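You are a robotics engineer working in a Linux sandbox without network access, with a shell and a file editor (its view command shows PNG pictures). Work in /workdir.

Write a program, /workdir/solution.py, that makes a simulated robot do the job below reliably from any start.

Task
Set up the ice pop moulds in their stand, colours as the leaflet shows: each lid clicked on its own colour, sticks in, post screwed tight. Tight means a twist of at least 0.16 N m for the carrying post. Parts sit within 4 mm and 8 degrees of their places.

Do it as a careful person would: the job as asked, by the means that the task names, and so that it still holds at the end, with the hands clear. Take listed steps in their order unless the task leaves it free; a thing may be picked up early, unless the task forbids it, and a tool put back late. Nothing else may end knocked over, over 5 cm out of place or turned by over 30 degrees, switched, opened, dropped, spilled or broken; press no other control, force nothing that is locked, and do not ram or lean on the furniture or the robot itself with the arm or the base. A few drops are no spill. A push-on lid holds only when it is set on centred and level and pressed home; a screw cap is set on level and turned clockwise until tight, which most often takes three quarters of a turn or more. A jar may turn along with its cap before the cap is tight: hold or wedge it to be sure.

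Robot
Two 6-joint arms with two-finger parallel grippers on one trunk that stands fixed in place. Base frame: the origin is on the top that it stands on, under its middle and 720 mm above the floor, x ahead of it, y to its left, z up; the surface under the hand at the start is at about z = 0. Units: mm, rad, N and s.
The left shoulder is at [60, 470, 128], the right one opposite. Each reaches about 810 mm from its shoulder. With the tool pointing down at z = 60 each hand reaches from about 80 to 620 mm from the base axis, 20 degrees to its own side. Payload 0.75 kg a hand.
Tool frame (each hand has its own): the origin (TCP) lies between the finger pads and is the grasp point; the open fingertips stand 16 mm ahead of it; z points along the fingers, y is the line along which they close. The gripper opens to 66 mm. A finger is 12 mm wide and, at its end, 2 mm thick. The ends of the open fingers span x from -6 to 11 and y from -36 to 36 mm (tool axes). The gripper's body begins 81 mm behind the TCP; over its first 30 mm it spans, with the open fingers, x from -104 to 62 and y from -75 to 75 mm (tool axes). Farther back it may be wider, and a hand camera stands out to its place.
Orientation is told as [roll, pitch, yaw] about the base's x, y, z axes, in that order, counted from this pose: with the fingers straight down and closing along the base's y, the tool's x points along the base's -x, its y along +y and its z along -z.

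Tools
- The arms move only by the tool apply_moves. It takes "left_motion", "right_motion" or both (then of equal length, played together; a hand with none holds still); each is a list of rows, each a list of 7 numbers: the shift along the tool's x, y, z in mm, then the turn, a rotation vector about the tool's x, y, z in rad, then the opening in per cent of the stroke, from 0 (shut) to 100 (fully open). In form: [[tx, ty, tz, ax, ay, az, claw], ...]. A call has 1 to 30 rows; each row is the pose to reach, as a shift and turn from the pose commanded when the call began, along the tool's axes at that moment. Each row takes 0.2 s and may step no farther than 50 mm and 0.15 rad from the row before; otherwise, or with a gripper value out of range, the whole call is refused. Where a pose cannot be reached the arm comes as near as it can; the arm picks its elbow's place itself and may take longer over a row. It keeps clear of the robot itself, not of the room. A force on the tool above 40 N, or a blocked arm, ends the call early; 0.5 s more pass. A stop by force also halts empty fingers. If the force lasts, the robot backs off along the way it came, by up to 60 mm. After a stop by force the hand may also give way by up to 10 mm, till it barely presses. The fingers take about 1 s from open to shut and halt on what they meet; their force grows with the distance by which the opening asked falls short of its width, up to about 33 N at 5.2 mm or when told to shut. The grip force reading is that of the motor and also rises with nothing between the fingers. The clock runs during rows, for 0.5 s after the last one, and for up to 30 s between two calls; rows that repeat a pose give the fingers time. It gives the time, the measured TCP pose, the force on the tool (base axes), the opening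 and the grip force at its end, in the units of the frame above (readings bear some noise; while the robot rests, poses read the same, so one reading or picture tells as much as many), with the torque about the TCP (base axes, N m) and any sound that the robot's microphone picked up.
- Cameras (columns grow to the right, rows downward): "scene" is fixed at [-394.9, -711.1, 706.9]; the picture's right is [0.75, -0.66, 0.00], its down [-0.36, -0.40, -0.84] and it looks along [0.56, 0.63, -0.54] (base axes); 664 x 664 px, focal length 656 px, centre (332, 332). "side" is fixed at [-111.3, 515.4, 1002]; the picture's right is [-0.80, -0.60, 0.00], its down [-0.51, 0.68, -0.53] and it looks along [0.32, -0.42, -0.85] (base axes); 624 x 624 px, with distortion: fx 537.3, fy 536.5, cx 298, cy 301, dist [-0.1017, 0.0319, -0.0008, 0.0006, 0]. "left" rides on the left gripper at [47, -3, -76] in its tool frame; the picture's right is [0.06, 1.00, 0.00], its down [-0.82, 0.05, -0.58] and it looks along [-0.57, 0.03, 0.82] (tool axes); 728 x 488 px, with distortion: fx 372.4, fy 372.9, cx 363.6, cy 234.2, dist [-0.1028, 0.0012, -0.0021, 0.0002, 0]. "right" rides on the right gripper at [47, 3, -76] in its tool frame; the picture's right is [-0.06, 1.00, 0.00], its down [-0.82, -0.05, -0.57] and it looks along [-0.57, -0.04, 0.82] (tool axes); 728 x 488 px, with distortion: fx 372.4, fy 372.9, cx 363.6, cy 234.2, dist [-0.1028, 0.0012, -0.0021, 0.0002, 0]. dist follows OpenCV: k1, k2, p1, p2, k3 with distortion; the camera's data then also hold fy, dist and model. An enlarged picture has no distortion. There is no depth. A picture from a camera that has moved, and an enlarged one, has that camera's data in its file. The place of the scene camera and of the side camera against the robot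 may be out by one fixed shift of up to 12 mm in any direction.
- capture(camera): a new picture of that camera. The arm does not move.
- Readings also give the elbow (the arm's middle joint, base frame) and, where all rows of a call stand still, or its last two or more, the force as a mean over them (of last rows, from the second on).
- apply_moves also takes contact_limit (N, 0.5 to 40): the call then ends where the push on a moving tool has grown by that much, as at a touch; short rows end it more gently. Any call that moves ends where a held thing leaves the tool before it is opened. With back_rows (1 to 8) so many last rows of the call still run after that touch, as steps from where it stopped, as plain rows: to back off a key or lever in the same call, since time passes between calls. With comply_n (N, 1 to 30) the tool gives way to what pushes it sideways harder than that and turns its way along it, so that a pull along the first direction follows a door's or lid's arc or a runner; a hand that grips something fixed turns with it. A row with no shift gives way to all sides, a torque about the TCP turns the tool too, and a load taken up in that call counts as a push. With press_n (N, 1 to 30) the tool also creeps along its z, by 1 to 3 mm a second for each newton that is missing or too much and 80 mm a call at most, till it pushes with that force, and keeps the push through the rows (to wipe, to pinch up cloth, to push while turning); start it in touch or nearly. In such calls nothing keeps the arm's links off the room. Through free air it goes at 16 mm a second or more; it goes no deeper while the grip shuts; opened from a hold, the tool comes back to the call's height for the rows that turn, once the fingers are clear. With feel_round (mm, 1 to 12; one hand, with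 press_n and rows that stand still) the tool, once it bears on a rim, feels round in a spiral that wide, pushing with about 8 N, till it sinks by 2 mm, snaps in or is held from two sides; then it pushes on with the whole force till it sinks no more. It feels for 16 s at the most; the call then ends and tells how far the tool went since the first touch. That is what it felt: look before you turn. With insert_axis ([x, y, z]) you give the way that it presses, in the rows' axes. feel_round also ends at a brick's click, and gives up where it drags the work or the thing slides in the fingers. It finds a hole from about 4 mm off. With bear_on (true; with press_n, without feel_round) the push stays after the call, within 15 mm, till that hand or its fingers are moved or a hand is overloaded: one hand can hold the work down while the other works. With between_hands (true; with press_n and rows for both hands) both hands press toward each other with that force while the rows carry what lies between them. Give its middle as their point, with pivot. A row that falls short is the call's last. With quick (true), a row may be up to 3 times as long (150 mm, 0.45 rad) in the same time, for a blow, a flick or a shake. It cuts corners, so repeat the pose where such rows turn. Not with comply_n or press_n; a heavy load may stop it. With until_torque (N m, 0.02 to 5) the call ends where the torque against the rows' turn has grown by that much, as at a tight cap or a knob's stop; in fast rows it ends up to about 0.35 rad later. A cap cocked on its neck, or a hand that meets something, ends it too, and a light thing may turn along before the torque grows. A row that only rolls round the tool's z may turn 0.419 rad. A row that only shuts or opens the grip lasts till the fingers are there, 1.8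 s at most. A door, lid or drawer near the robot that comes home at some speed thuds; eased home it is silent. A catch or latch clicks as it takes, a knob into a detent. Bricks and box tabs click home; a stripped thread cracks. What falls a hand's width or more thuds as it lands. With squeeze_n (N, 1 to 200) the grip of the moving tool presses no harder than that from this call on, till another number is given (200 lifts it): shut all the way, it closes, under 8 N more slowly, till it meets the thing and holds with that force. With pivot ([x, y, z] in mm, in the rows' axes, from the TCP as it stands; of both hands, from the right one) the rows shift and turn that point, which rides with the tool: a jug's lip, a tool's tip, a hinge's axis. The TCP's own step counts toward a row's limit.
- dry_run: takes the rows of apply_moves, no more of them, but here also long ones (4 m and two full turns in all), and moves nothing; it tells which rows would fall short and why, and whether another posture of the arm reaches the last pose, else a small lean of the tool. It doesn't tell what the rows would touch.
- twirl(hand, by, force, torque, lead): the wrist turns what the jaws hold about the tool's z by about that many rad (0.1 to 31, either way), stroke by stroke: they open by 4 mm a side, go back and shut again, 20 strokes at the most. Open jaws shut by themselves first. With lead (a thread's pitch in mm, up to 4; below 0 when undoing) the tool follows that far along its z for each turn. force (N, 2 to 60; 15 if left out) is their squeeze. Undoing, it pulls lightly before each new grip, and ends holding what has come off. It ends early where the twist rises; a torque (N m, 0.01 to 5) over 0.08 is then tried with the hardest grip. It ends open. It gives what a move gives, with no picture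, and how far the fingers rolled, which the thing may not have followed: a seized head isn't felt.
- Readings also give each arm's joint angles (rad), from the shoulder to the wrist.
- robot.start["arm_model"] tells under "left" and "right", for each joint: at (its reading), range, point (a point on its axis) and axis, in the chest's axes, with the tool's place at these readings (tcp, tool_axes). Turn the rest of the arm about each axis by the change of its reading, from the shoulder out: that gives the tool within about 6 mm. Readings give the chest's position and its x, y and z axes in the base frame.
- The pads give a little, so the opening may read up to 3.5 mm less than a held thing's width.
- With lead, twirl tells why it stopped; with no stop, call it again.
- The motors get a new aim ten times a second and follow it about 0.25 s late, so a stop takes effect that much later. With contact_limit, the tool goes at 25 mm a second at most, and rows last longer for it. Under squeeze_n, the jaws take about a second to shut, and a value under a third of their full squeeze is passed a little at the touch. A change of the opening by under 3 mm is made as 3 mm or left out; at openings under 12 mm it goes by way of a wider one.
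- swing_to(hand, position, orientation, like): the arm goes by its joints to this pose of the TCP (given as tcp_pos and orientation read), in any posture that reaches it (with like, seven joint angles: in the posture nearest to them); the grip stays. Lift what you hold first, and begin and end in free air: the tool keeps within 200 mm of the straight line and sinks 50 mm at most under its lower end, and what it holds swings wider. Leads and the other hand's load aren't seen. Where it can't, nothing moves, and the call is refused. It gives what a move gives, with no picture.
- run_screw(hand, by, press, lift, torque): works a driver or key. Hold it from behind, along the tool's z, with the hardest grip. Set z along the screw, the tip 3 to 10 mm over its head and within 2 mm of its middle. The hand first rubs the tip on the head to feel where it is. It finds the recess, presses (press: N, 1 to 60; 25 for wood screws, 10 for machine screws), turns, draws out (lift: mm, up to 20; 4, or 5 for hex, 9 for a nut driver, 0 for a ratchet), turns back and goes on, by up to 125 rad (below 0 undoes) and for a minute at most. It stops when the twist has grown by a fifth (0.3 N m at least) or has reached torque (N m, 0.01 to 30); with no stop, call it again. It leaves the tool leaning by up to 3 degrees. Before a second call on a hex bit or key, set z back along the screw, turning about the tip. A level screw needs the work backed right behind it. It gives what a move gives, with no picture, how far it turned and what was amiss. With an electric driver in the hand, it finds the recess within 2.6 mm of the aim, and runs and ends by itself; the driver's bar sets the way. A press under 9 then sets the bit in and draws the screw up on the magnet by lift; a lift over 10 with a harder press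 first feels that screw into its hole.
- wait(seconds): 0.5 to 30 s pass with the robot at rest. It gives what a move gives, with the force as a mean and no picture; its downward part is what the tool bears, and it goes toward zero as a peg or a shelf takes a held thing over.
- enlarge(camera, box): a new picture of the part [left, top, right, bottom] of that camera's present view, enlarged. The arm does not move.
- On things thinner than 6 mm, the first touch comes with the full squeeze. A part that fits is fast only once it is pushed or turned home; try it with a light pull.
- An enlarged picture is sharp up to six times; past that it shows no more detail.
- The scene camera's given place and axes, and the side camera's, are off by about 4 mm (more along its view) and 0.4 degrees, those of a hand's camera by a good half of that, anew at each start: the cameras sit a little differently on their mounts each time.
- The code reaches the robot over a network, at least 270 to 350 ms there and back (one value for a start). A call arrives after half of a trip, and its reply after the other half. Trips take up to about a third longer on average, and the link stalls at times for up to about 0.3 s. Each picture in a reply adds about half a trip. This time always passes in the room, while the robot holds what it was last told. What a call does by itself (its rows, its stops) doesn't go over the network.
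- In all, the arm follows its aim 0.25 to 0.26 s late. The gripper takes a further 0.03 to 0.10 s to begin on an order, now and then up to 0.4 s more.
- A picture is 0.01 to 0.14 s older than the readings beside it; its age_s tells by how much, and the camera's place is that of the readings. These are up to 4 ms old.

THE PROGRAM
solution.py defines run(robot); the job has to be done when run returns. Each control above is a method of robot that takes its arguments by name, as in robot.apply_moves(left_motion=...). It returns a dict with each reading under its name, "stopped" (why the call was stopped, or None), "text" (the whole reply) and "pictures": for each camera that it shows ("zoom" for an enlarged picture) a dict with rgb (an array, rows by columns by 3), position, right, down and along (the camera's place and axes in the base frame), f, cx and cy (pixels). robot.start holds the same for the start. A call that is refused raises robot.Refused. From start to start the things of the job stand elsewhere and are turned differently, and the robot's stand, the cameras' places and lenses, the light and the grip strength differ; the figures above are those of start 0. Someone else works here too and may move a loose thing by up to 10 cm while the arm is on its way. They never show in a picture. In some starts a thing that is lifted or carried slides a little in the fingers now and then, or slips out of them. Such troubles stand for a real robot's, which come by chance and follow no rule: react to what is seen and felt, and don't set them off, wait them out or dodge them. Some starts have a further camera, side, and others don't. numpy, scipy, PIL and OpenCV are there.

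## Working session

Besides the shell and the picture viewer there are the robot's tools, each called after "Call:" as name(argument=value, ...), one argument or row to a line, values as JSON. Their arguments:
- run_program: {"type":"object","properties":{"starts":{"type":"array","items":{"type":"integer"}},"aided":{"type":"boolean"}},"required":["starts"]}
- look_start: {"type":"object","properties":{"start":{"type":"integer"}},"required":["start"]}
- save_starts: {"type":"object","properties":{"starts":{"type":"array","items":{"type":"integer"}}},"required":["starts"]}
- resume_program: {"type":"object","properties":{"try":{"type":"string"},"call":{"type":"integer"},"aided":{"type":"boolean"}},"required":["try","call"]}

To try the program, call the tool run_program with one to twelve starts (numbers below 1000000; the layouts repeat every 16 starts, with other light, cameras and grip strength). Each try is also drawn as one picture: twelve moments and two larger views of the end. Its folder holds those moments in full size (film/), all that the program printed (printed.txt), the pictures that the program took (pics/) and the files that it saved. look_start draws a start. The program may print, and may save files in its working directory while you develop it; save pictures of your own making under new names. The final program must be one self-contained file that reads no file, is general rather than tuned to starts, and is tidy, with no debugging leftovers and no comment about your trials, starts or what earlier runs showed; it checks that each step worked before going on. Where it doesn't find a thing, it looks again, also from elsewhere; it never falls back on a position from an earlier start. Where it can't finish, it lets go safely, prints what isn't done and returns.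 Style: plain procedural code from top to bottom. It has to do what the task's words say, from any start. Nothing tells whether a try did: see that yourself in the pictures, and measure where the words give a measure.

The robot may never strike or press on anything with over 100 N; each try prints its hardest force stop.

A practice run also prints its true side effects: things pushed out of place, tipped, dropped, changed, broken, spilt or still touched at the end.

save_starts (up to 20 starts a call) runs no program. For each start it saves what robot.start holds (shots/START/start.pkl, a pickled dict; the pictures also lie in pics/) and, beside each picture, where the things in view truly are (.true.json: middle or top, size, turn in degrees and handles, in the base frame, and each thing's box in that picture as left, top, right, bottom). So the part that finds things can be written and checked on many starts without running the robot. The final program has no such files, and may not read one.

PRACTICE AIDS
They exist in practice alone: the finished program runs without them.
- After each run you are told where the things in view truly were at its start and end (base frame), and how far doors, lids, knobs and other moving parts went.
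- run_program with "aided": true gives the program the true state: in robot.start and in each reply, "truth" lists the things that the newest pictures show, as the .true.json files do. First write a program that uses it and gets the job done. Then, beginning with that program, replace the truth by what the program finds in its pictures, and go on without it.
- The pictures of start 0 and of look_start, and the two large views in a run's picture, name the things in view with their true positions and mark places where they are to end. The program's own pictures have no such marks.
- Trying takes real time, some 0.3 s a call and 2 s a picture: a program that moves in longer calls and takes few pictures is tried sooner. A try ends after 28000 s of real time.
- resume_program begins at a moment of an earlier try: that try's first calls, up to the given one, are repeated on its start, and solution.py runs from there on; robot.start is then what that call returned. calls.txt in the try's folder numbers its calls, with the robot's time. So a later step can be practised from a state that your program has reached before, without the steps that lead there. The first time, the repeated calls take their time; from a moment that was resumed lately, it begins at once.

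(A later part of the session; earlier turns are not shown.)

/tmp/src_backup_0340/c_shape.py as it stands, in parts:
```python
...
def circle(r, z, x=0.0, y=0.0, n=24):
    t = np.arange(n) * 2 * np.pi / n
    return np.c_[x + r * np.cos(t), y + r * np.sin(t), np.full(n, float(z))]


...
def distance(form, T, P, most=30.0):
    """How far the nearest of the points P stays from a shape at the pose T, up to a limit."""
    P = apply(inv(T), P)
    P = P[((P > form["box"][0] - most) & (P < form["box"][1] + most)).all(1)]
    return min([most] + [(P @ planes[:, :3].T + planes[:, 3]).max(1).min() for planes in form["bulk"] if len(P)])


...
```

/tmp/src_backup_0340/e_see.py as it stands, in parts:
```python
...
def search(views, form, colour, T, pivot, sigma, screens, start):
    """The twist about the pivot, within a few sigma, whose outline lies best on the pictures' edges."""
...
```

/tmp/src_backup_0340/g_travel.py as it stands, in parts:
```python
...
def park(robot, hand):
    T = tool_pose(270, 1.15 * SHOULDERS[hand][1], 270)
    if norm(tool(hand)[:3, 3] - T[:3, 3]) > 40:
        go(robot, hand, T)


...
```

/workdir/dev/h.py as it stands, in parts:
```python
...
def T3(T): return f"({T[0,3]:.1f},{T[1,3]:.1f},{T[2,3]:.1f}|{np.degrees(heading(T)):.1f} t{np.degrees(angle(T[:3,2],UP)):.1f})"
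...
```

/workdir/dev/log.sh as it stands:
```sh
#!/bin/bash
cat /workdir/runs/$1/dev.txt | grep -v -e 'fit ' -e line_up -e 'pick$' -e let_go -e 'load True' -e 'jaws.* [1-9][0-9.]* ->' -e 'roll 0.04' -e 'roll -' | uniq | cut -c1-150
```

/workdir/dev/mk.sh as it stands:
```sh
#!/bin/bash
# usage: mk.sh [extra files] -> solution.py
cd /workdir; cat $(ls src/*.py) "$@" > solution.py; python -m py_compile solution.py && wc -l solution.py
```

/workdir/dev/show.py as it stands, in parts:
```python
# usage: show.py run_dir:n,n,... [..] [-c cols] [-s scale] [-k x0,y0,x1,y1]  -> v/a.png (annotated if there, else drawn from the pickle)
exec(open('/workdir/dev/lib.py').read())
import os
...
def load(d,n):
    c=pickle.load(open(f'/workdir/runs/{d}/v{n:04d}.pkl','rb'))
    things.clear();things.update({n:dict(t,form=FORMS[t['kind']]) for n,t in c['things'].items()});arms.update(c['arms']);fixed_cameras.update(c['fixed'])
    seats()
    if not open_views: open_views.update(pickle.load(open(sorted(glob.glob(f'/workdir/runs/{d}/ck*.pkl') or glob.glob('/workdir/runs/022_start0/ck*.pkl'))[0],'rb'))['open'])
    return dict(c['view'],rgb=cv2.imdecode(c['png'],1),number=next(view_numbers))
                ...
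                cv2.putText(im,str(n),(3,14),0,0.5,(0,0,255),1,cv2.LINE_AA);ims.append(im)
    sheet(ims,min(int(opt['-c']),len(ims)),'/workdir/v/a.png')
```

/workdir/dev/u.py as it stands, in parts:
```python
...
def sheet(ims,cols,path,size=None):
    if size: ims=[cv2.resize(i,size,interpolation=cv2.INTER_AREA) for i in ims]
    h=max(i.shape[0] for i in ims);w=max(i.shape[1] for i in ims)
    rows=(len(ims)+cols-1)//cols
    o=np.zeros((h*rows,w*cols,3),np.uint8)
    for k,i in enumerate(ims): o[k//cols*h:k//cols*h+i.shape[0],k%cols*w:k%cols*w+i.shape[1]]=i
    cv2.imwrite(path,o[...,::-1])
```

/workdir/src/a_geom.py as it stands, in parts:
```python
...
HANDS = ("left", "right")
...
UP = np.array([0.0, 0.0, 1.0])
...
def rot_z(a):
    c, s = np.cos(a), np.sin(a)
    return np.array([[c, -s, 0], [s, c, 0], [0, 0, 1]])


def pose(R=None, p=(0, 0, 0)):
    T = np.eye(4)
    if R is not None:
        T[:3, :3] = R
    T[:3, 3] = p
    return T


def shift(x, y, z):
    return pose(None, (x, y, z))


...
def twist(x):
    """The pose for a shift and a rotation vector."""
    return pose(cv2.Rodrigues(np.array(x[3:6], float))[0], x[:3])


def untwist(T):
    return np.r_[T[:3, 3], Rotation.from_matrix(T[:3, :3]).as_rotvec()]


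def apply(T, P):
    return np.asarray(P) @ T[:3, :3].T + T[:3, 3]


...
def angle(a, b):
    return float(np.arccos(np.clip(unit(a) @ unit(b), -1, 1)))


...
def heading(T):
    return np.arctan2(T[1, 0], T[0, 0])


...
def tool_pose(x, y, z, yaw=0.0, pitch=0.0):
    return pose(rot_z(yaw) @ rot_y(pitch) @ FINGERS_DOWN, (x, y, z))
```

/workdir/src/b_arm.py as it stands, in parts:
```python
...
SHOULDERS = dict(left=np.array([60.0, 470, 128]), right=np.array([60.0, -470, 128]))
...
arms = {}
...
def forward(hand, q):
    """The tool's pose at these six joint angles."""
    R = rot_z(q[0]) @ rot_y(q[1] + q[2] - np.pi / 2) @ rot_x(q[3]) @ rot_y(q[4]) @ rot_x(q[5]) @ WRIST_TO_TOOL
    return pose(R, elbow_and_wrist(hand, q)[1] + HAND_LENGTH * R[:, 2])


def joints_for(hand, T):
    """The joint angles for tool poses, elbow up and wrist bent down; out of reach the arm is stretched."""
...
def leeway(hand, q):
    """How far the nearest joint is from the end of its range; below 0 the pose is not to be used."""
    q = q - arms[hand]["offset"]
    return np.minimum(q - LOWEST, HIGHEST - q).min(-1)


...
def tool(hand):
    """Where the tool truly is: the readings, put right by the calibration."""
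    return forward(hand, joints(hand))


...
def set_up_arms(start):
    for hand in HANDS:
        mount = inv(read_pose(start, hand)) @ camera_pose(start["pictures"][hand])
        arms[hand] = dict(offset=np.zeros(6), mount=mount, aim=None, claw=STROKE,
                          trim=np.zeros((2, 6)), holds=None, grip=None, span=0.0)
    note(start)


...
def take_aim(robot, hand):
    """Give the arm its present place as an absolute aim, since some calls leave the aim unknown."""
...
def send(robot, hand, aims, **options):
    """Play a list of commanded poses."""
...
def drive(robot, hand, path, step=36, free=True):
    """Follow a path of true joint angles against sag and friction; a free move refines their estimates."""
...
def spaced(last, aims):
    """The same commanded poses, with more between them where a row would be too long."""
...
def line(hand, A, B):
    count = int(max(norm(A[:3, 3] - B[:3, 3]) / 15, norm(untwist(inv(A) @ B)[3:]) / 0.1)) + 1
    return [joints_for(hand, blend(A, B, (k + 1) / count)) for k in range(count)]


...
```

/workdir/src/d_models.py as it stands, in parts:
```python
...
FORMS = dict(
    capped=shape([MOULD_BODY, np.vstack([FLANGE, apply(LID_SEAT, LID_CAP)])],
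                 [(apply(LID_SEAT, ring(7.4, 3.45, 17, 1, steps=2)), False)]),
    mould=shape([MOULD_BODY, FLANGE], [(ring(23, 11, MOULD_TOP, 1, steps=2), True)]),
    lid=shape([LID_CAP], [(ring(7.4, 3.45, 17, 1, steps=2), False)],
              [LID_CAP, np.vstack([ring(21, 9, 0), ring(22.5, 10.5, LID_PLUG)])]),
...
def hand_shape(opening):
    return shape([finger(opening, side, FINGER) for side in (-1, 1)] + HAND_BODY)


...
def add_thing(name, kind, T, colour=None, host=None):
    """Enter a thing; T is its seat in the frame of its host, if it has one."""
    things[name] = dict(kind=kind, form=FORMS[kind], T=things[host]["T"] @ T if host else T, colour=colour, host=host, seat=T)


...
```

```bash
cd /workdir; dev/log.sh 025_start19 | grep -v CHECKP | awk '/FAILED/{c++} c<4' | tail -32; grep survey runs/025_start19/dev.txt | head -1 | cut -c1-200;  tail -qn1 runs/025*/dev.txt | cut -c1-40
```

```text
[328 842]   settle [-0.  -0.5  1.2] F [ 0.9 -1.  -1.1]
[329 845]   jaws right 0 -> 55.0 28.4
[339 880]   settle [0.2 0.  0. ] F [ 3.7  4.9 -0.2]
[342 884]   settle [ 0.1 -0.1 -0.8] F [ 2.2  1.4 -1. ]
[343 887]   lower 37.0 -> 36.0 True F [ 2.3  4.7 -0.9]
[344 889]   lower 0 -> -0.5 True F [ 1.3  1.6 -1.4]
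[347 894] plan red mould (310.9,377.4,8.3|-13.1 t86.2) 3.7 left x57 stand (320.8,53.3,6.9|-90.7 t0.0)
[357 921]   settle [-0.2 -0.2 -0.6] F [ 1.7  0.  -1.2]
[358 923]   jaws left 0 -> 55.0 27.6
[366 944]   settle [-0.7 -0.4 -1.2] F [-0.7 -1.7 -1.2]
[368 946]   settle [ 0.2 -0.3  0.2] F [-0.1 -3.4 -0.8]
[369 948]   lower 37.0 -> 37.1 True F [-1.2  1.  -1.6]
[370 951]   lower 0 -> -0.3 True F [ 0.7 -1.8 -1.7]
[373 955] plan red lid (366.1,-289.5,-0.4|64.8 t0.2) 0.8 right y-16 red mould (318.9,53.8,87.4|89.3 t0.3)
[384 983]   settle [ 0.6 -0.3  0.3] F [ 1.5  0.3 -0.3]
[385 984]   jaws right 0 -> 31.0 27.9
[391 1001]   settle [ 0.4 -0.7 -0.5] F [-0.7 -0.6 -1.1]
[395 1008]   settle [-0.3  0.1  0. ] F [ 0.5  1.1 -2.5]
[396 1010]   lower 1 -> 2.0 True F [ -6.2 -12.9  -6.2]
[396 1010]   before (320.2,49.7,120.2|-90.5 t162.3)
[397 1013]   !! apply_moves None {'heard': 'snap'}
[398 1014]   press 22 (320.9,53.2,114.8|-90.3 t158.8) F [2.7, 5.2, 26.7]
[401 1018] plan orange lid (196.8,-470.3,0.1|62.8 t0.2) 1.5 right x10 orange mould (318.8,-33.9,87.6|89.9 t0.7)
[407 1036] FAILED in pick the right hand did not get there (None)
[407 1036] plan orange lid (196.4,-469.9,-0.1|62.6 t2.0) 1.7 right x16 orange mould (318.8,-33.9,87.6|89.9 t0.7)
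[409 1038] LOST orange lid False
[409 1038] FAILED in pick the orange lid is not where it was
[409 1038] find_again
[414 1050]   recall orange lid (234.9,-514.6,0.2|63.9 t0.2)
[414 1050] plan orange lid (234.9,-514.6,0.2|63.9 t0.2) 1.0 right x-5 orange mould (318.8,-33.9,87.6|-90.1 t0.7)
[419 1064] FAILED in pick the right hand did not get there (None)
[419 1064] plan orange lid (232.2,-516.3,-0.3|63.9 t1.0) 1.4 right x10 orange mould (318.8,-33.9,87.6|89.9 t0.7)
[71 201] survey {'left': array([-1. ,  0.6, -0.5,  2.1, -1.7, -3.8]), 'right': array([-0.8,  0.2,  0.3,  0.7, -0.1, -1.3])} {'robot': '(0.0,0.0,0.0|0.0 t0.0)', 'stand': '(277.4,-30.8,0.0|89.3 t0.0)', 
[912 2200] END real 1511s {'robot': '(0.
[618 1794] END real 1185s {'robot': '(0.
[954 2388] END real 1594s {'robot': '(0.
[919 2137] END real 1506s {'robot': '(0.
```

```bash
cd /workdir; sed -n '460,468p' runs/025_start18/calls.txt | cut -c1-260; cat > /tmp/a.py <<'EOF'
import sys;sys.argv=['x']
exec(open('/workdir/dev/show.py').read())
import glob
for d,ns in (('025_start18',range(461,500)),('025_start19',range(401,440))):
    for n in ns:
        f=f'/workdir/runs/{d}/ck{n:04d}.pkl'
        if os.path.exists(f):
            c=pickle.load(open(f,'rb'));arms.update(c['arms']);a=arms['right']
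            print(d,n,'read',a['read'],'aim',joints_for('right',a['aim']),T3(tool('right')),T3(a['aim']),a['force'])
c=pickle.load(open('/workdir/shots/0/start.pkl','rb'))
print([ (j['range']) for j in c['arm_model']['right']['joints']] if 'joints' in c['arm_model']['right'] else c['arm_model']['right'])
EOF
python /tmp/a.py
```

```text
460 1133.5 s apply_moves
461 1133.8 s capture
462 1141.1 s apply_moves
463 1145.6 s apply_moves
464 1148.1 s apply_moves
465 1148.5 s capture
466 1150.9 s apply_moves
467 1157.9 s apply_moves
468 1162.4 s apply_moves
025_start18 461 read [ 1.22  0.46  1.14 -0.05  1.53 -0.45] aim [ 1.22  0.44  1.12 -0.05  1.53 -0.45] (238.7,-12.0,163.8|-89.5 t177.5) (236.8,-12.6,176.9|-84.2 t176.3) [-2.2 -7.8 -5.3]
025_start18 466 read [ 1.03 -0.4   2.61 -0.16  1.06  2.22] aim [ 0.99 -0.35  2.66 -0.16  0.92  2.18] (163.1,-348.5,51.4|111.3 t170.8) (168.3,-352.2,30.9|117.2 t171.3) [-1.8  1.2  6.8]
025_start18 472 read [ 0.9  -0.52  2.6  -0.03  1.14 -1.12] aim [ 0.84 -0.41  2.71  0.    0.85 -1.21] (156.5,-352.3,73.1|-68.8 t176.3) (165.9,-352.4,27.5|-62.8 t179.7) [ 0.5 -1.9  8. ]
025_start18 474 read [ 0.81 -0.5   2.43  0.01  1.38  0.35] aim [ 0.75 -0.46  2.54  0.04  1.14  0.26] (167.4,-352.3,118.3|-159.4 t171.4) (176.2,-353.7,76.8|-153.0 t174.6) [-4.4 -6.4 -5.5]
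025_start18 476 read [ 1.28 -0.3   2.37 -0.25  1.51  2.45] aim [ 1.25 -0.27  2.46 -0.28  1.28  2.48] (149.3,-336.7,112.4|112.6 t153.0) (160.5,-335.4,75.2|117.2 t156.0) [-1.6 -3.9 -6.7]
025_start18 478 read [ 0.71 -0.32  2.33  0.06  1.48  0.25] aim [ 0.67 -0.26  2.43  0.08  1.25  0.16] (178.9,-348.1,115.5|-160.2 t160.6) (187.4,-349.5,74.6|-153.0 t163.7) [-5.6 -5.  -4.3]
025_start18 479 read [ 0.94 -0.67  2.52 -0.07  1.31  0.5 ] aim [ 0.86 -0.64  2.65 -0.05  1.06  0.42] (156.6,-357.4,118.3|-158.8 t177.0) (166.3,-357.8,77.1|-153.4 t175.4) [-3.7 -4.2 -5.8]
025_start18 481 read [ 1.07 -0.5   2.43 -0.14  1.41  2.22] aim [ 1.02 -0.47  2.56 -0.15  1.17  2.19] (154.9,-349.5,118.1|111.4 t167.1) (165.6,-350.5,77.3|116.6 t169.9) [-3.5 -5.2 -4.5]
025_start18 484 read [ 0.89 -0.6   2.47 -0.02  1.35 -1.13] aim [ 0.83 -0.55  2.6   0.    1.1  -1.21] (157.1,-352.4,120.1|-69.2 t175.8) (166.6,-354.0,76.9|-63.4 t179.5) [-4.4 -3.9 -4.8]
025_start18 486 read [ 0.8  -0.5   2.43  0.02  1.38  0.34] aim [ 0.74 -0.46  2.54  0.04  1.14  0.26] (166.7,-353.2,116.9|-159.6 t171.1) (176.7,-354.3,76.5|-153.3 t174.5) [-5.4 -2.7 -4.5]
025_start18 488 read [ 1.27 -0.3   2.37 -0.26  1.51  2.45] aim [ 1.24 -0.27  2.46 -0.28  1.28  2.48] (151.1,-337.9,112.7|112.6 t152.8) (161.5,-336.2,74.9|117.0 t155.9) [-3.  -5.1 -5.6]
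025_start18 490 read [ 0.71 -0.32  2.34  0.06  1.47  0.24] aim [ 0.66 -0.26  2.43  0.08  1.25  0.16] (178.6,-349.5,114.3|-160.2 t160.7) (188.1,-350.5,74.2|-153.2 t163.6) [-4.3 -5.2 -5.3]
025_start18 491 read [ 0.93 -0.67  2.52 -0.08  1.31  0.5 ] aim [ 0.86 -0.64  2.65 -0.05  1.06  0.42] (158.1,-358.4,118.7|-159.4 t176.8) (167.1,-358.7,76.8|-153.5 t175.5) [-2.7 -5.9 -5.7]
025_start18 493 read [ 1.56 -0.03  1.76  0.02  1.51  1.27] aim [ 1.56 -0.09  1.91 -0.01  1.33  1.27] (60.0,-139.0,185.4|-169.1 t175.3) (65.6,-148.8,158.1|-163.1 t179.3) [-1.2  7.4  2.5]
025_start18 495 read [ 1.59 -0.04  1.77  0.01  1.5  -1.85] aim [ 1.59 -0.1   1.92 -0.01  1.33 -1.85] (53.1,-143.1,181.4|11.7 t174.9) (57.6,-150.9,158.1|16.9 t179.2) [-0.3 -0.6 -5.5]
025_start18 496 read [ 1.58 -0.03  1.76  0.    1.5  -0.28] aim [ 1.58 -0.09  1.9  -0.02  1.33 -0.28] (55.3,-138.6,182.0|-78.4 t175.3) (60.4,-146.3,158.9|-73.1 t179.1) [-0.4 -1.5 -4.7]
025_start18 497 read [ 1.55 -0.17  1.91  0.04  1.32 -0.32] aim [ 1.55 -0.22  2.06  0.03  1.14 -0.33] (57.5,-149.0,183.6|-79.1 t173.8) (62.0,-156.0,157.9|-72.7 t170.5) [ 0.5 -0.5 -4.4]
025_start18 498 read [ 1.6   0.12  1.59 -0.02  1.7  -0.26] aim [ 1.61  0.05  1.75 -0.05  1.51 -0.26] (53.0,-128.1,185.4|-78.2 t165.8) (58.5,-136.9,160.3|-73.0 t169.9) [-0.7  8.8  4.8]
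025_start19 401 read [ 1.05  0.53  1.08  0.17  1.21 -0.54] aim [ 1.05  0.5   1.07  0.17  1.21 -0.54] (320.1,34.5,158.2|-90.4 t158.8) (314.5,37.7,181.2|-90.2 t156.9) [-0.6 -3.  -4.3]
025_start19 407 read [-0.12 -0.35  2.61  0.08  1.06  0.31] aim [-0.12 -0.31  2.65  0.08  0.98  0.31] (206.0,-473.9,40.8|152.8 t168.1) (206.9,-473.6,27.9|152.7 t169.2) [ 0.3 -2.   7.6]
025_start19 414 read [ 0.12 -0.4   2.11  0.33  1.56  1.26] aim [ 0.13 -0.42  2.14  0.32  1.51  1.25] (262.9,-381.3,197.6|113.6 t158.9) (260.8,-379.2,192.5|114.0 t160.8) [-1.2 -0.9 -4.8]
025_start19 419 read [-0.24 -0.39  2.66 -0.03  0.82  0.23] aim [-0.24 -0.37  2.69 -0.03  0.74  0.24] (231.6,-516.5,33.1|153.9 t177.8) (237.2,-516.8,26.9|154.1 t175.1) [ 5.3  0.2 -6. ]
025_start19 423 read [-0.3  -0.16  2.49  0.03  1.05  0.14] aim [-0.29 -0.15  2.51  0.03  0.98  0.14] (234.8,-518.3,31.7|153.9 t166.0) (240.6,-519.4,25.4|153.9 t169.0) [ 4.8 -0.8 -4. ]
025_start19 426 read [-0.25 -0.36  2.64 -0.01  0.85  0.22] aim [-0.25 -0.34  2.66 -0.01  0.77  0.21] (230.6,-516.4,32.2|153.8 t179.9) (237.2,-517.5,25.6|154.0 t177.5) [ 0.3  1.5 -6.3]
025_start19 430 read [-0.32 -0.07  2.42  0.05  1.14  0.1 ] aim [-0.32 -0.06  2.44  0.05  1.07  0.1 ] (235.9,-519.3,31.7|154.3 t159.5) (241.5,-520.2,24.9|154.0 t162.2) [ 3.6 -0.2 -3.8]
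025_start19 434 read [-0.21 -0.53  2.77 -0.07  0.69  0.29] aim [-0.2  -0.5   2.8  -0.08  0.6   0.31] (227.7,-516.0,33.0|154.1 t168.4) (233.9,-515.7,26.1|154.2 t165.9) [ 5.5 -3.1 -5.4]
025_start19 439 read [ 1.64  0.06  2.19  0.07  0.78 -0.44] aim [ 1.65  0.08  2.2   0.05  0.73 -0.43] (29.0,-139.6,35.8|-63.3 t173.0) (26.1,-132.6,31.0|-63.1 t171.7) [-0.5  4.2 -3.9]
{'at': [0.96534, 0.65834, 0.0, 0.57927, -0.00052, 1.91951, 0.9629], 'range': [[-3.05433, 3.05433], [-1.81514, 1.22173], [0.0, 0.0], [0.03491, 3.10669], [-3.05433, 3.05433], [-1.8326, 2.19911], [-3.05433, 3.05433]], 'point': [[60.0, -470.0, -48.0], [60.0, -470.0, 0.0], [60.0, -470.0, 0.0], [191.2, -280.4, 200.9], [298.8, -125.0, 266.4], [352.6, -47.3, 299.1], [351.7, -48.6, 194.4]], 'axis': [[0.0, 0.0, 1.0], [-0.8223, 0.5691, 0.0], [0.0, 0.0, 0.0], [-0.8223, 0.5691, 0.0], [0.5378, 0.777, 0.3272], [-0.8222, 0.5692, -0.0005], [-0.0084, -0.0129, -0.9999]], 'slides': [False, False, False, False, False, False, False], 'tcp': [351.0, -49.8, 99.4], 'tool_axes': [[-1.0, -0.0015, 0.0076], [-0.0016, 0.9999, -0.0129], [-0.0076, -0.0129, -0.9999]]}
```

```bash
cd /workdir; cat > dev/exp10.py <<'EOF'

def run(robot):
    set_up_arms(robot.start);add_thing("robot","robot",np.eye(4))
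    h='right'
    take_aim(robot,h)
    out=open('out.txt','w')
    for q in ([0.99,-0.35,2.66,-0.16,0.92,2.18],[-0.12,-0.31,2.65,0.08,0.98,0.31]):
        T=forward(h,np.array(q))
        U=shift(60,0,200)@T
        drive(robot,h,[joints_for(h,U)])
        rows=[untwist(inv(arms[h]['aim'])@shift(0,0,z)@T).tolist()+[60] for z in (100,60,40,30,20,10,0)]
        r=robot.dry_run(right_motion=rows)
        print({k:v for k,v in r.items()},file=out)
    r=send(robot,h,spaced(arms[h]['aim'],[shift(0,0,100)@T,shift(-40,0,80)@T]))
    print(r['text'],file=out);print(T3(arms[h]['aim']),file=out)
def T3(T): return f"({T[0,3]:.1f},{T[1,3]:.1f},{T[2,3]:.1f}|{np.degrees(heading(T)):.1f} t{np.degrees(angle(T[:3,2],UP)):.1f})"
EOF
dev/mk.sh dev/exp10.py
```

```text
2108 solution.py
```

Call:
run_program(
  starts=[0],
)

```text
start 0: the program ran to its end; ended at 18 s after 8 calls; force stops 0; side effects: none; picture: runs/026_start0/film.png
truly, at the start (base frame, mm): red mould middle [398.0, 266.0, 44.0], turned -159.0 degrees; pop stick middle [248.0, -193.0, 61.0], turned -90.0 degrees; orange mould middle [404.0, 80.0, 44.0], turned 138.0 degrees; pop stick middle [247.0, -238.0, 61.0], turned -90.0 degrees; yellow mould middle [124.0, 104.0, 44.0], turned 21.0 degrees; pop stick middle [247.0, -283.0, 61.0], turned -90.0 degrees; green mould middle [42.0, 201.0, 44.0], turned -144.0 degrees; pop stick middle [204.0, -192.0, 61.0], turned -90.0 degrees; blue mould middle [167.0, 277.0, 44.0], turned -99.0 degrees; pop stick middle [203.0, -237.0, 61.0], turned -90.0 degrees; purple mould middle [478.0, 407.0, 44.0], turned -164.0 degrees; pop stick middle [203.0, -282.0, 61.0], turned -90.0 degrees; red lid middle [87.0, -20.0, 9.0], turned -76.0 degrees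; orange lid middle [459.0, -351.0, 9.0], turned -86.0 degrees; yellow lid middle [407.0, -13.0, 9.0], turned 176.0 degrees; green lid middle [476.0, -250.0, 9.0], turned -59.0 degrees
truly, at the end (base frame, mm): red mould middle [398.0, 266.0, 44.0], turned -159.0 degrees; pop stick middle [248.0, -193.0, 61.0], turned -90.0 degrees; orange mould middle [404.0, 80.0, 44.0], turned 138.0 degrees; pop stick middle [247.0, -238.0, 61.0], turned -90.0 degrees; yellow mould middle [124.0, 104.0, 44.0], turned 21.0 degrees; pop stick middle [247.0, -283.0, 61.0], turned -90.0 degrees; green mould middle [42.0, 201.0, 44.0], turned -144.0 degrees; pop stick middle [204.0, -192.0, 61.0], turned -90.0 degrees; blue mould middle [167.0, 277.0, 44.0], turned -99.0 degrees; pop stick middle [203.0, -237.0, 61.0], turned -90.0 degrees; purple mould middle [478.0, 407.0, 44.0], turned -164.0 degrees; pop stick middle [203.0, -282.0, 61.0], turned -90.0 degrees; red lid middle [87.0, -20.0, 9.0], turned -76.0 degrees; orange lid middle [459.0, -351.0, 9.0], turned -86.0 degrees; yellow lid middle [407.0, -13.0, 9.0], turned 176.0 degrees; green lid middle [476.0, -250.0, 9.0], turned -59.0 degrees
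```

```bash
cd /workdir; cat runs/026_start0/out.txt | cut -c1-1500
```

```text
{'stopped': None, 'text': "right hand would fall short: row 4, 5, 6, 7 (row 4: the arm would meet the robot's body; short by 13.0 mm and 0.0 rad; no clear posture reaches the last pose from here; it does with the tool turned by [-0.244, 0.454, -0.087] rad about the base axes)", 'right hand would fall short': "row 4, 5, 6, 7 (row 4: the arm would meet the robot's body; short by 13.0 mm and 0.0 rad; no clear posture reaches the last pose from here; it does with the tool turned by [-0.244, 0.454, -0.087] rad about the base axes)", 'pictures': {}}
{'stopped': None, 'text': "right hand would fall short: row 6, 7 (row 6: the arm would meet the robot's body; short by 6.0 mm and 0.0 rad; no clear posture reaches the last pose from here; it does with the tool turned by [-0.227, 0.122, 0.052] rad about the base axes)", 'right hand would fall short': "row 6, 7 (row 6: the arm would meet the robot's body; short by 6.0 mm and 0.0 rad; no clear posture reaches the last pose from here; it does with the tool turned by [-0.227, 0.122, 0.052] rad about the base axes)", 'pictures': {}}
clock: 17.6
left_tcp_pos: [404.6, 306.6, 230.0]
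left_orientation: [0.007, 0.009, -0.002]
left_ft_force: [-0.1, 0.8, -0.2]
left_torque: [-0.08, 0.04, 0.02]
left_width: 66.0
left_finger_force: 0.1
left_joint angles: [0.443, 0.082, 0.0, 1.464, -0.003, 1.607, 0.442]
left_elbow: [135.9, 434.0, 422.0]
right_tcp_pos: [166.9, -473.0, 107.5]
right_orientation: [-0.002, 0.204, -0.484]
right_ft_force: [7.8, 0.6, 3.4]
right_torque: [0.12, 0.37, -0.02]
right_width: 66.0
right_finger_force: 0.1
right_joint angles: [-0.15, -0.668, 0.0, 2.569, 0.065, 1.435, 0.318]
right_elbow: [-77.1, -449.1, 399.9]
right joints allow a turn about the tool's z of: [0.873, -1.396]
chest position: [0.0, 0.1, 128.0]
chest axes: [[1.0, 0.0, 0.0], [0.0, 1.0, 0.0], [0.0, 0.0, 1.0]]
(166.2,-474.3,107.0|152.5 t169.2)
```

```bash
cd /workdir; cat > dev/exp10.py <<'EOF'

import pickle
def run(robot):
    set_up_arms(robot.start);add_thing("robot","robot",np.eye(4))
    rng=np.random.default_rng(1);data=[]
    for h in HANDS: take_aim(robot,h);park(robot,h)
    for h in HANDS:
        s=np.sign(SHOULDERS[h][1])
        drive(robot,h,[joints_for(h,tool_pose(330,s*300,230))])
        q0=arms[h]['read'];n=0
        while n<450:
            mode=rng.choice(3,p=(.55,.35,.1))
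            if mode==0: a=-s*rng.uniform(-0.7,1.9);r=rng.uniform(110,270);xy=SHOULDERS[h][:2]+r*np.array([np.cos(a),np.sin(a)])
            elif mode==1: a=rng.uniform(-1.9,1.9);r=rng.uniform(75,200);xy=r*np.array([np.cos(a),np.sin(a)])
            else: xy=np.array([rng.uniform(0,550),s*rng.uniform(-100,560)])
            lean=abs(rng.normal())*0.45;d=rng.uniform(0,6.3)
            T=pose(twist([0,0,0,lean*np.cos(d),lean*np.sin(d),0])[:3,:3],(*xy,0))@tool_pose(0,0,0,rng.uniform(0,6.3))
            P=[shift(0,0,z)@T for z in range(200,9,-10)]
            Q=joints_for(h,np.array(P))
            if leeway(h,Q).min()<0.02 or lean>1.2: continue
            n+=1
            P=[forward(h,q) for q in np.linspace(q0,Q[0],9)[1:-1]]+P
            try: r=robot.dry_run(**{h+'_motion':[untwist(inv(arms[h]['aim'])@U).tolist()+[rng.choice([100])] for U in P]})
            except robot.Refused as e: data.append((h,P,'REF '+str(e)));continue
            data.append((h,P,r['text']))
        park(robot,h)
    pickle.dump(data,open('data.pkl','wb'))
EOF
dev/mk.sh dev/exp10.py
```

```text
2119 solution.py
```

Call:
run_program(
  starts=[0],
)

```text
start 0: the program ran to its end; ended at 395 s after 915 calls; force stops 0; side effects: none; picture: runs/027_start0/film.png
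truly, at the start (base frame, mm): red mould middle [398.0, 266.0, 44.0], turned -159.0 degrees; pop stick middle [248.0, -193.0, 61.0], turned -90.0 degrees; orange mould middle [404.0, 80.0, 44.0], turned 138.0 degrees; pop stick middle [247.0, -238.0, 61.0], turned -90.0 degrees; yellow mould middle [124.0, 104.0, 44.0], turned 21.0 degrees; pop stick middle [247.0, -283.0, 61.0], turned -90.0 degrees; green mould middle [42.0, 201.0, 44.0], turned -144.0 degrees; pop stick middle [204.0, -192.0, 61.0], turned -90.0 degrees; blue mould middle [167.0, 277.0, 44.0], turned -99.0 degrees; pop stick middle [203.0, -237.0, 61.0], turned -90.0 degrees; purple mould middle [478.0, 407.0, 44.0], turned -164.0 degrees; pop stick middle [203.0, -282.0, 61.0], turned -90.0 degrees; red lid middle [87.0, -20.0, 9.0], turned -76.0 degrees; orange lid middle [459.0, -351.0, 9.0], turned -86.0 degrees; yellow lid middle [407.0, -13.0, 9.0], turned 176.0 degrees; green lid middle [476.0, -250.0, 9.0], turned -59.0 degrees
truly, at the end (base frame, mm): red mould middle [398.0, 266.0, 44.0], turned -159.0 degrees; pop stick middle [248.0, -193.0, 61.0], turned -90.0 degrees; orange mould middle [404.0, 80.0, 44.0], turned 138.0 degrees; pop stick middle [247.0, -238.0, 61.0], turned -90.0 degrees; yellow mould middle [124.0, 104.0, 44.0], turned 21.0 degrees; pop stick middle [247.0, -283.0, 61.0], turned -90.0 degrees; green mould middle [42.0, 201.0, 44.0], turned -144.0 degrees; pop stick middle [204.0, -192.0, 61.0], turned -90.0 degrees; blue mould middle [167.0, 277.0, 44.0], turned -99.0 degrees; pop stick middle [203.0, -237.0, 61.0], turned -90.0 degrees; purple mould middle [478.0, 407.0, 44.0], turned -164.0 degrees; pop stick middle [203.0, -282.0, 61.0], turned -90.0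 degrees; red lid middle [87.0, -20.0, 9.0], turned -76.0 degrees; orange lid middle [459.0, -351.0, 9.0], turned -86.0 degrees; yellow lid middle [407.0, -13.0, 9.0], turned 176.0 degrees; green lid middle [476.0, -250.0, 9.0], turned -59.0 degrees
```

```bash
cd /workdir; cat > /tmp/a.py <<'EOF'
import pickle,re,collections
d=pickle.load(open('/workdir/runs/027_start0/data.pkl','rb'))
c=collections.Counter()
for h,P,t in d:
    m=re.search(r'\(row (\d+): ([^;]*);',t)
    c[(m.group(2),int(m.group(1))>8) if m else t[:80]]+=1
print(c)
EOF
python /tmp/a.py
```

```text
Counter({'every row is in reach': 562, ("the arm would meet the robot's body", True): 205, ('joint 6 at its end (1 is at the shoulder)', False): 119, ("the arm would meet the robot's body", False): 9, ('the arm is stretched', False): 5})
```

```bash
cd /workdir; cat > /tmp/a.py <<'EOF'
exec(open('/workdir/dev/lib.py').read())
import re
d=pickle.load(open('/workdir/runs/027_start0/data.pkl','rb'))
good=[];bad=[]
for h,P,t in d:
    m=re.search(r'\(row (\d+): ([^;]*);',t)
    if not m: good+=[(h,T) for T in P[7:]]
    elif 'body' in m.group(2) and int(m.group(1))>8:
        k=int(m.group(1))-1;good+=[(h,T) for T in P[7:k]];bad.append((h,P[k]))
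pickle.dump((good,bad),open('/tmp/gb.pkl','wb'))
import matplotlib;matplotlib.use('Agg');import matplotlib.pyplot as plt
H=hand_shape(66)
def g(T): 
    form=FORMS['robot'];return min(distance(form,np.eye(4),apply(T,H['skin']),150.),distance(H,T,form['skin'],150.))
fig,ax=plt.subplots(2,2,figsize=(12,9))
for S,c in ((good[::3],'g'),(bad,'r')):
    own=np.array([norm(T[:2,3]-SHOULDERS[h][:2])<300 for h,T in S]);G=np.array([g(T) for h,T in S]);z=np.array([T[2,3] for h,T in S])
    ax[0,0].plot(G[own],z[own]+np.random.rand(own.sum())*6,c+'.',ms=3);ax[0,1].plot(G[~own],z[~own]+np.random.rand((~own).sum())*6,c+'.',ms=3)
    W=np.array([apply(T,(0,0,-110)) for h,T in S]);r=np.array([norm(w[:2]-SHOULDERS[h][:2]) for w,(h,T) in zip(W,S)])
    ax[1,0].plot(r[own],W[own,2],c+'.',ms=3);ax[1,1].plot(norm(W[~own,:2],axis=1),W[~own,2],c+'.',ms=3)
ax[1,1].set_xlim(0,300)
plt.tight_layout();plt.savefig('/workdir/v/a.png',dpi=75)
print(len(good),len(bad),sum(norm(T[:2,3]-SHOULDERS[h][:2])<300 for h,T in bad))
EOF
python /tmp/a.py
```

```text
Traceback (most recent call last):
  File "/tmp/a.py", line 11, in <module>
    import matplotlib;matplotlib.use('Agg');import matplotlib.pyplot as plt
    ^^^^^^^^^^^^^^^^^
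ModuleNotFoundError: No module named 'matplotlib'
```

```bash
cd /workdir; cat dev/u.py | head -30; cat > dev/plot.py <<'EOF'
def plots(panels,W=520,Hh=400,cols=2,path='/workdir/v/a.png'):
    ims=[]
    for series in panels:
        im=np.full((Hh,W,3),255,np.uint8);X=np.concatenate([s[0] for s in series]);Y=np.concatenate([s[1] for s in series])
        x0,x1,y0,y1=X.min(),X.max()+1e-9,Y.min(),Y.max()+1e-9
        f=lambda x,y:(int(45+(x-x0)/(x1-x0)*(W-55)),int(Hh-22-(y-y0)/(y1-y0)*(Hh-32)))
        def ticks(a,b):
            s=10**np.floor(np.log10((b-a)/4));s*=[k for k in(1,2,5,10) if (b-a)/(s*k)<9][0];return np.arange(np.ceil(a/s)*s,b,s)
        for t in ticks(x0,x1): cv2.line(im,f(t,y0),f(t,y1),(225,225,225));cv2.putText(im,'%g'%round(t,6),(f(t,y0)[0]-12,Hh-5),0,0.4,(0,0,0))
        for t in ticks(y0,y1): cv2.line(im,f(x0,t),f(x1,t),(225,225,225));cv2.putText(im,'%g'%round(t,6),(2,f(x0,t)[1]+4),0,0.4,(0,0,0))
        for x,y,c in series:
            for a,b in zip(x,y): cv2.circle(im,f(a,b),2,c,-1)
        ims.append(im)
    sheet(ims,min(cols,len(ims)),path)
EOF
cat > /tmp/a.py <<'EOF'
exec(open('/workdir/dev/lib.py').read());exec(open('/workdir/dev/plot.py').read())
good,bad=pickle.load(open('/tmp/gb.pkl','rb'))
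H=hand_shape(66)
def g(T): 
    form=FORMS['robot'];return min(distance(form,np.eye(4),apply(T,H['skin']),150.),distance(H,T,form['skin'],150.))
P=[[],[],[],[]]
for S,c in ((good[::3],(0,170,0)),(bad,(255,0,0))):
    own=np.array([norm(T[:2,3]-SHOULDERS[h][:2])<300 for h,T in S]);G=np.array([g(T) for h,T in S]);z=np.array([T[2,3] for h,T in S])
    P[0].append((G[own],z[own]+np.random.rand(own.sum())*6,c));P[1].append((G[~own],z[~own]+np.random.rand((~own).sum())*6,c))
    W=np.array([apply(T,(0,0,-110)) for h,T in S]);r=np.array([norm(w[:2]-SHOULDERS[h][:2]) for w,(h,T) in zip(W,S)])
    P[2].append((r[own],W[own,2],c));P[3].append((np.minimum(norm(W[~own,:2],axis=1),300),W[~own,2],c))
plots(P)
print(len(good),len(bad),sum(norm(T[:2,3]-SHOULDERS[h][:2])<300 for h,T in bad))
EOF
python /tmp/a.py
```

```text
import json,cv2,numpy as np,pickle,glob
def loadpic(path):
    p=json.load(open(path[:-4]+'.json'))
    for k in ('position','right','down','along','dist'):
        if k in p: p[k]=np.array(p[k],float)
    p['rgb']=cv2.imread(path)[...,::-1].copy()
    return p
def ray(p,u,v):
    K=np.array([[p['f'],0,p['cx']],[0,p.get('fy',p['f']),p['cy']],[0,0,1]])
    x,y=cv2.undistortPoints(np.array([[[u,v]]],float),K,p.get('dist',np.zeros(5)))[0,0]
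    d=p['right']*x+p['down']*y+p['along']
    return d/np.linalg.norm(d)
def onz(p,u,v,z):
    d=ray(p,u,v); return p['position']+d*(z-p['position'][2])/d[2]
def tri(obs):
    A=np.zeros((3,3));b=np.zeros(3)
    for p,u,v in obs:
        d=ray(p,u,v);M=np.eye(3)-np.outer(d,d);A+=M;b+=M@p['position']
    X=np.linalg.solve(A,b)
    return X,[np.linalg.norm(np.cross(X-p['position'],ray(p,u,v))) for p,u,v in obs]
def sheet(ims,cols,path,size=None):
    if size: ims=[cv2.resize(i,size,interpolation=cv2.INTER_AREA) for i in ims]
    h=max(i.shape[0] for i in ims);w=max(i.shape[1] for i in ims)
    rows=(len(ims)+cols-1)//cols
    o=np.zeros((h*rows,w*cols,3),np.uint8)
    for k,i in enumerate(ims): o[k//cols*h:k//cols*h+i.shape[0],k%cols*w:k%cols*w+i.shape[1]]=i
    cv2.imwrite(path,o[...,::-1])
13961 205 155
```

View /workdir/v/a.png

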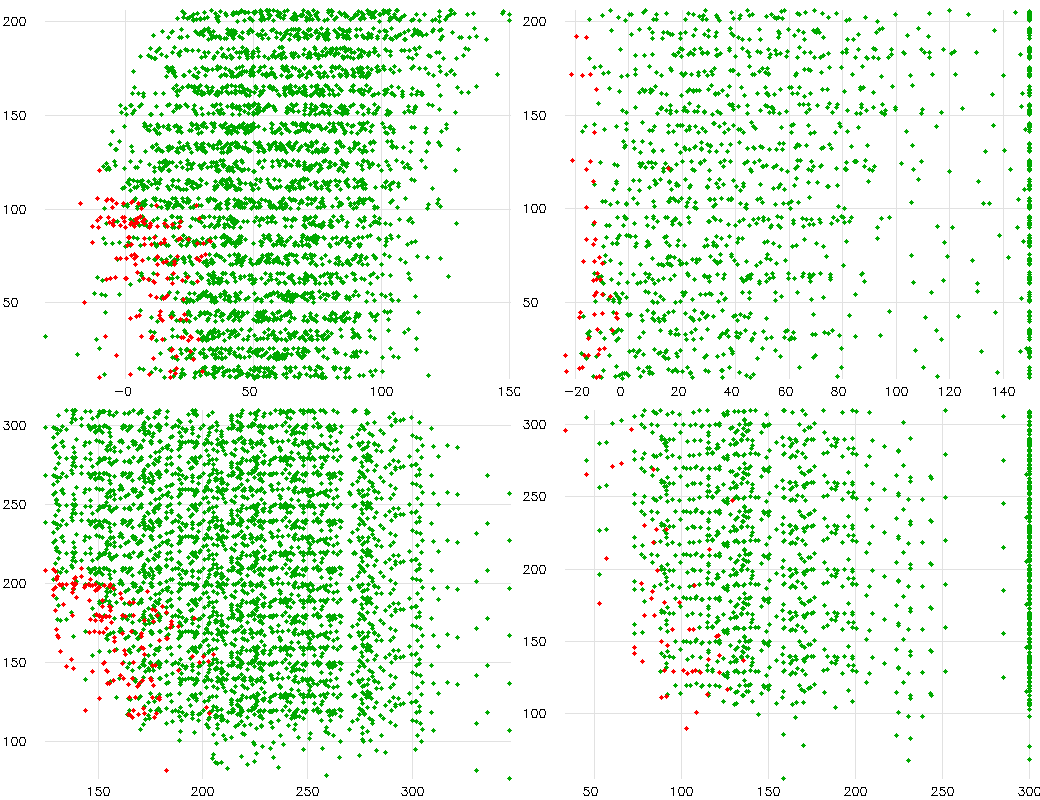

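```bash
cd /workdir; cat > /tmp/a.py <<'EOF'
exec(open('/workdir/dev/lib.py').read());exec(open('/workdir/dev/plot.py').read())
from scipy.optimize import minimize,differential_evolution
good,bad=pickle.load(open('/tmp/gb.pkl','rb'))
H=hand_shape(66)
own=lambda S:[(h,T) for h,T in S if norm(T[:2,3]-SHOULDERS[h][:2])<260 and T[2,3]<140]
good,bad=own(good),own(bad)
# keep goods near boundary
def loc(h,T,rot):
    P=apply(T,H['skin'][::3])-SHOULDERS[h]*(1,1,0)
    return P@rot_z(joints_for(h,T)[0]) if rot else P
def g(T): 
    form=FORMS['robot'];return distance(form,np.eye(4),apply(T,H['skin']),150.)
good=[x for x in good if g(x[1])<45];print(len(good),len(bad))
for rot in (0,1):
  A=np.array([loc(h,T,rot) for h,T in good]).astype(np.float32);B=np.array([loc(h,T,rot) for h,T in bad]).astype(np.float32)
  for kind in('cyl','box'):
    def sd(x,P):
        if kind=='cyl': d=np.maximum(np.hypot(P[...,0]-x[0],P[...,1])-x[1],P[...,2]-x[2])
        else: d=np.maximum(np.maximum(P[...,0]-x[0]-x[1],abs(P[...,1])-x[3]),P[...,2]-x[2])
        return d.min(1)
    f=lambda x:(np.logaddexp(0,-sd(x,A)/2).sum()+3*np.logaddexp(0,sd(x,B)/2).sum())
    r=min((minimize(f,x0,method='Nelder-Mead',options=dict(maxfev=250,initial_simplex=np.vstack([x0,x0+np.eye(4)*15]))) for x0 in(np.array([0,95,120,95.]),np.array([0,90,100,70.]))),key=lambda r:r.fun)
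    print(rot,kind,r.x,round(r.fun),np.percentile(sd(r.x,A),(0,1,5)),np.percentile(sd(r.x,B),(5,50,95,100)))
EOF
python /tmp/a.py
```

```text
1915 155
0 cyl [  6.43 108.13  88.96 116.34] 447 [-12.25  -4.65  -0.08] [-13.13  -3.24   2.54   5.9 ]
0 box [ -3.08 104.17  88.4   95.38] 918 [-14.87 -10.62  -2.94] [-13.36  -1.91   8.11  10.87]
1 cyl [ -7.85 119.92  88.66  67.46] 469 [-11.95  -5.41  -0.17] [-12.83  -2.89   3.02   6.98]
1 box [-13.3  121.98  89.    61.29] 589 [-12.7   -6.27  -0.55] [-11.69  -2.51   5.06  12.35]
```

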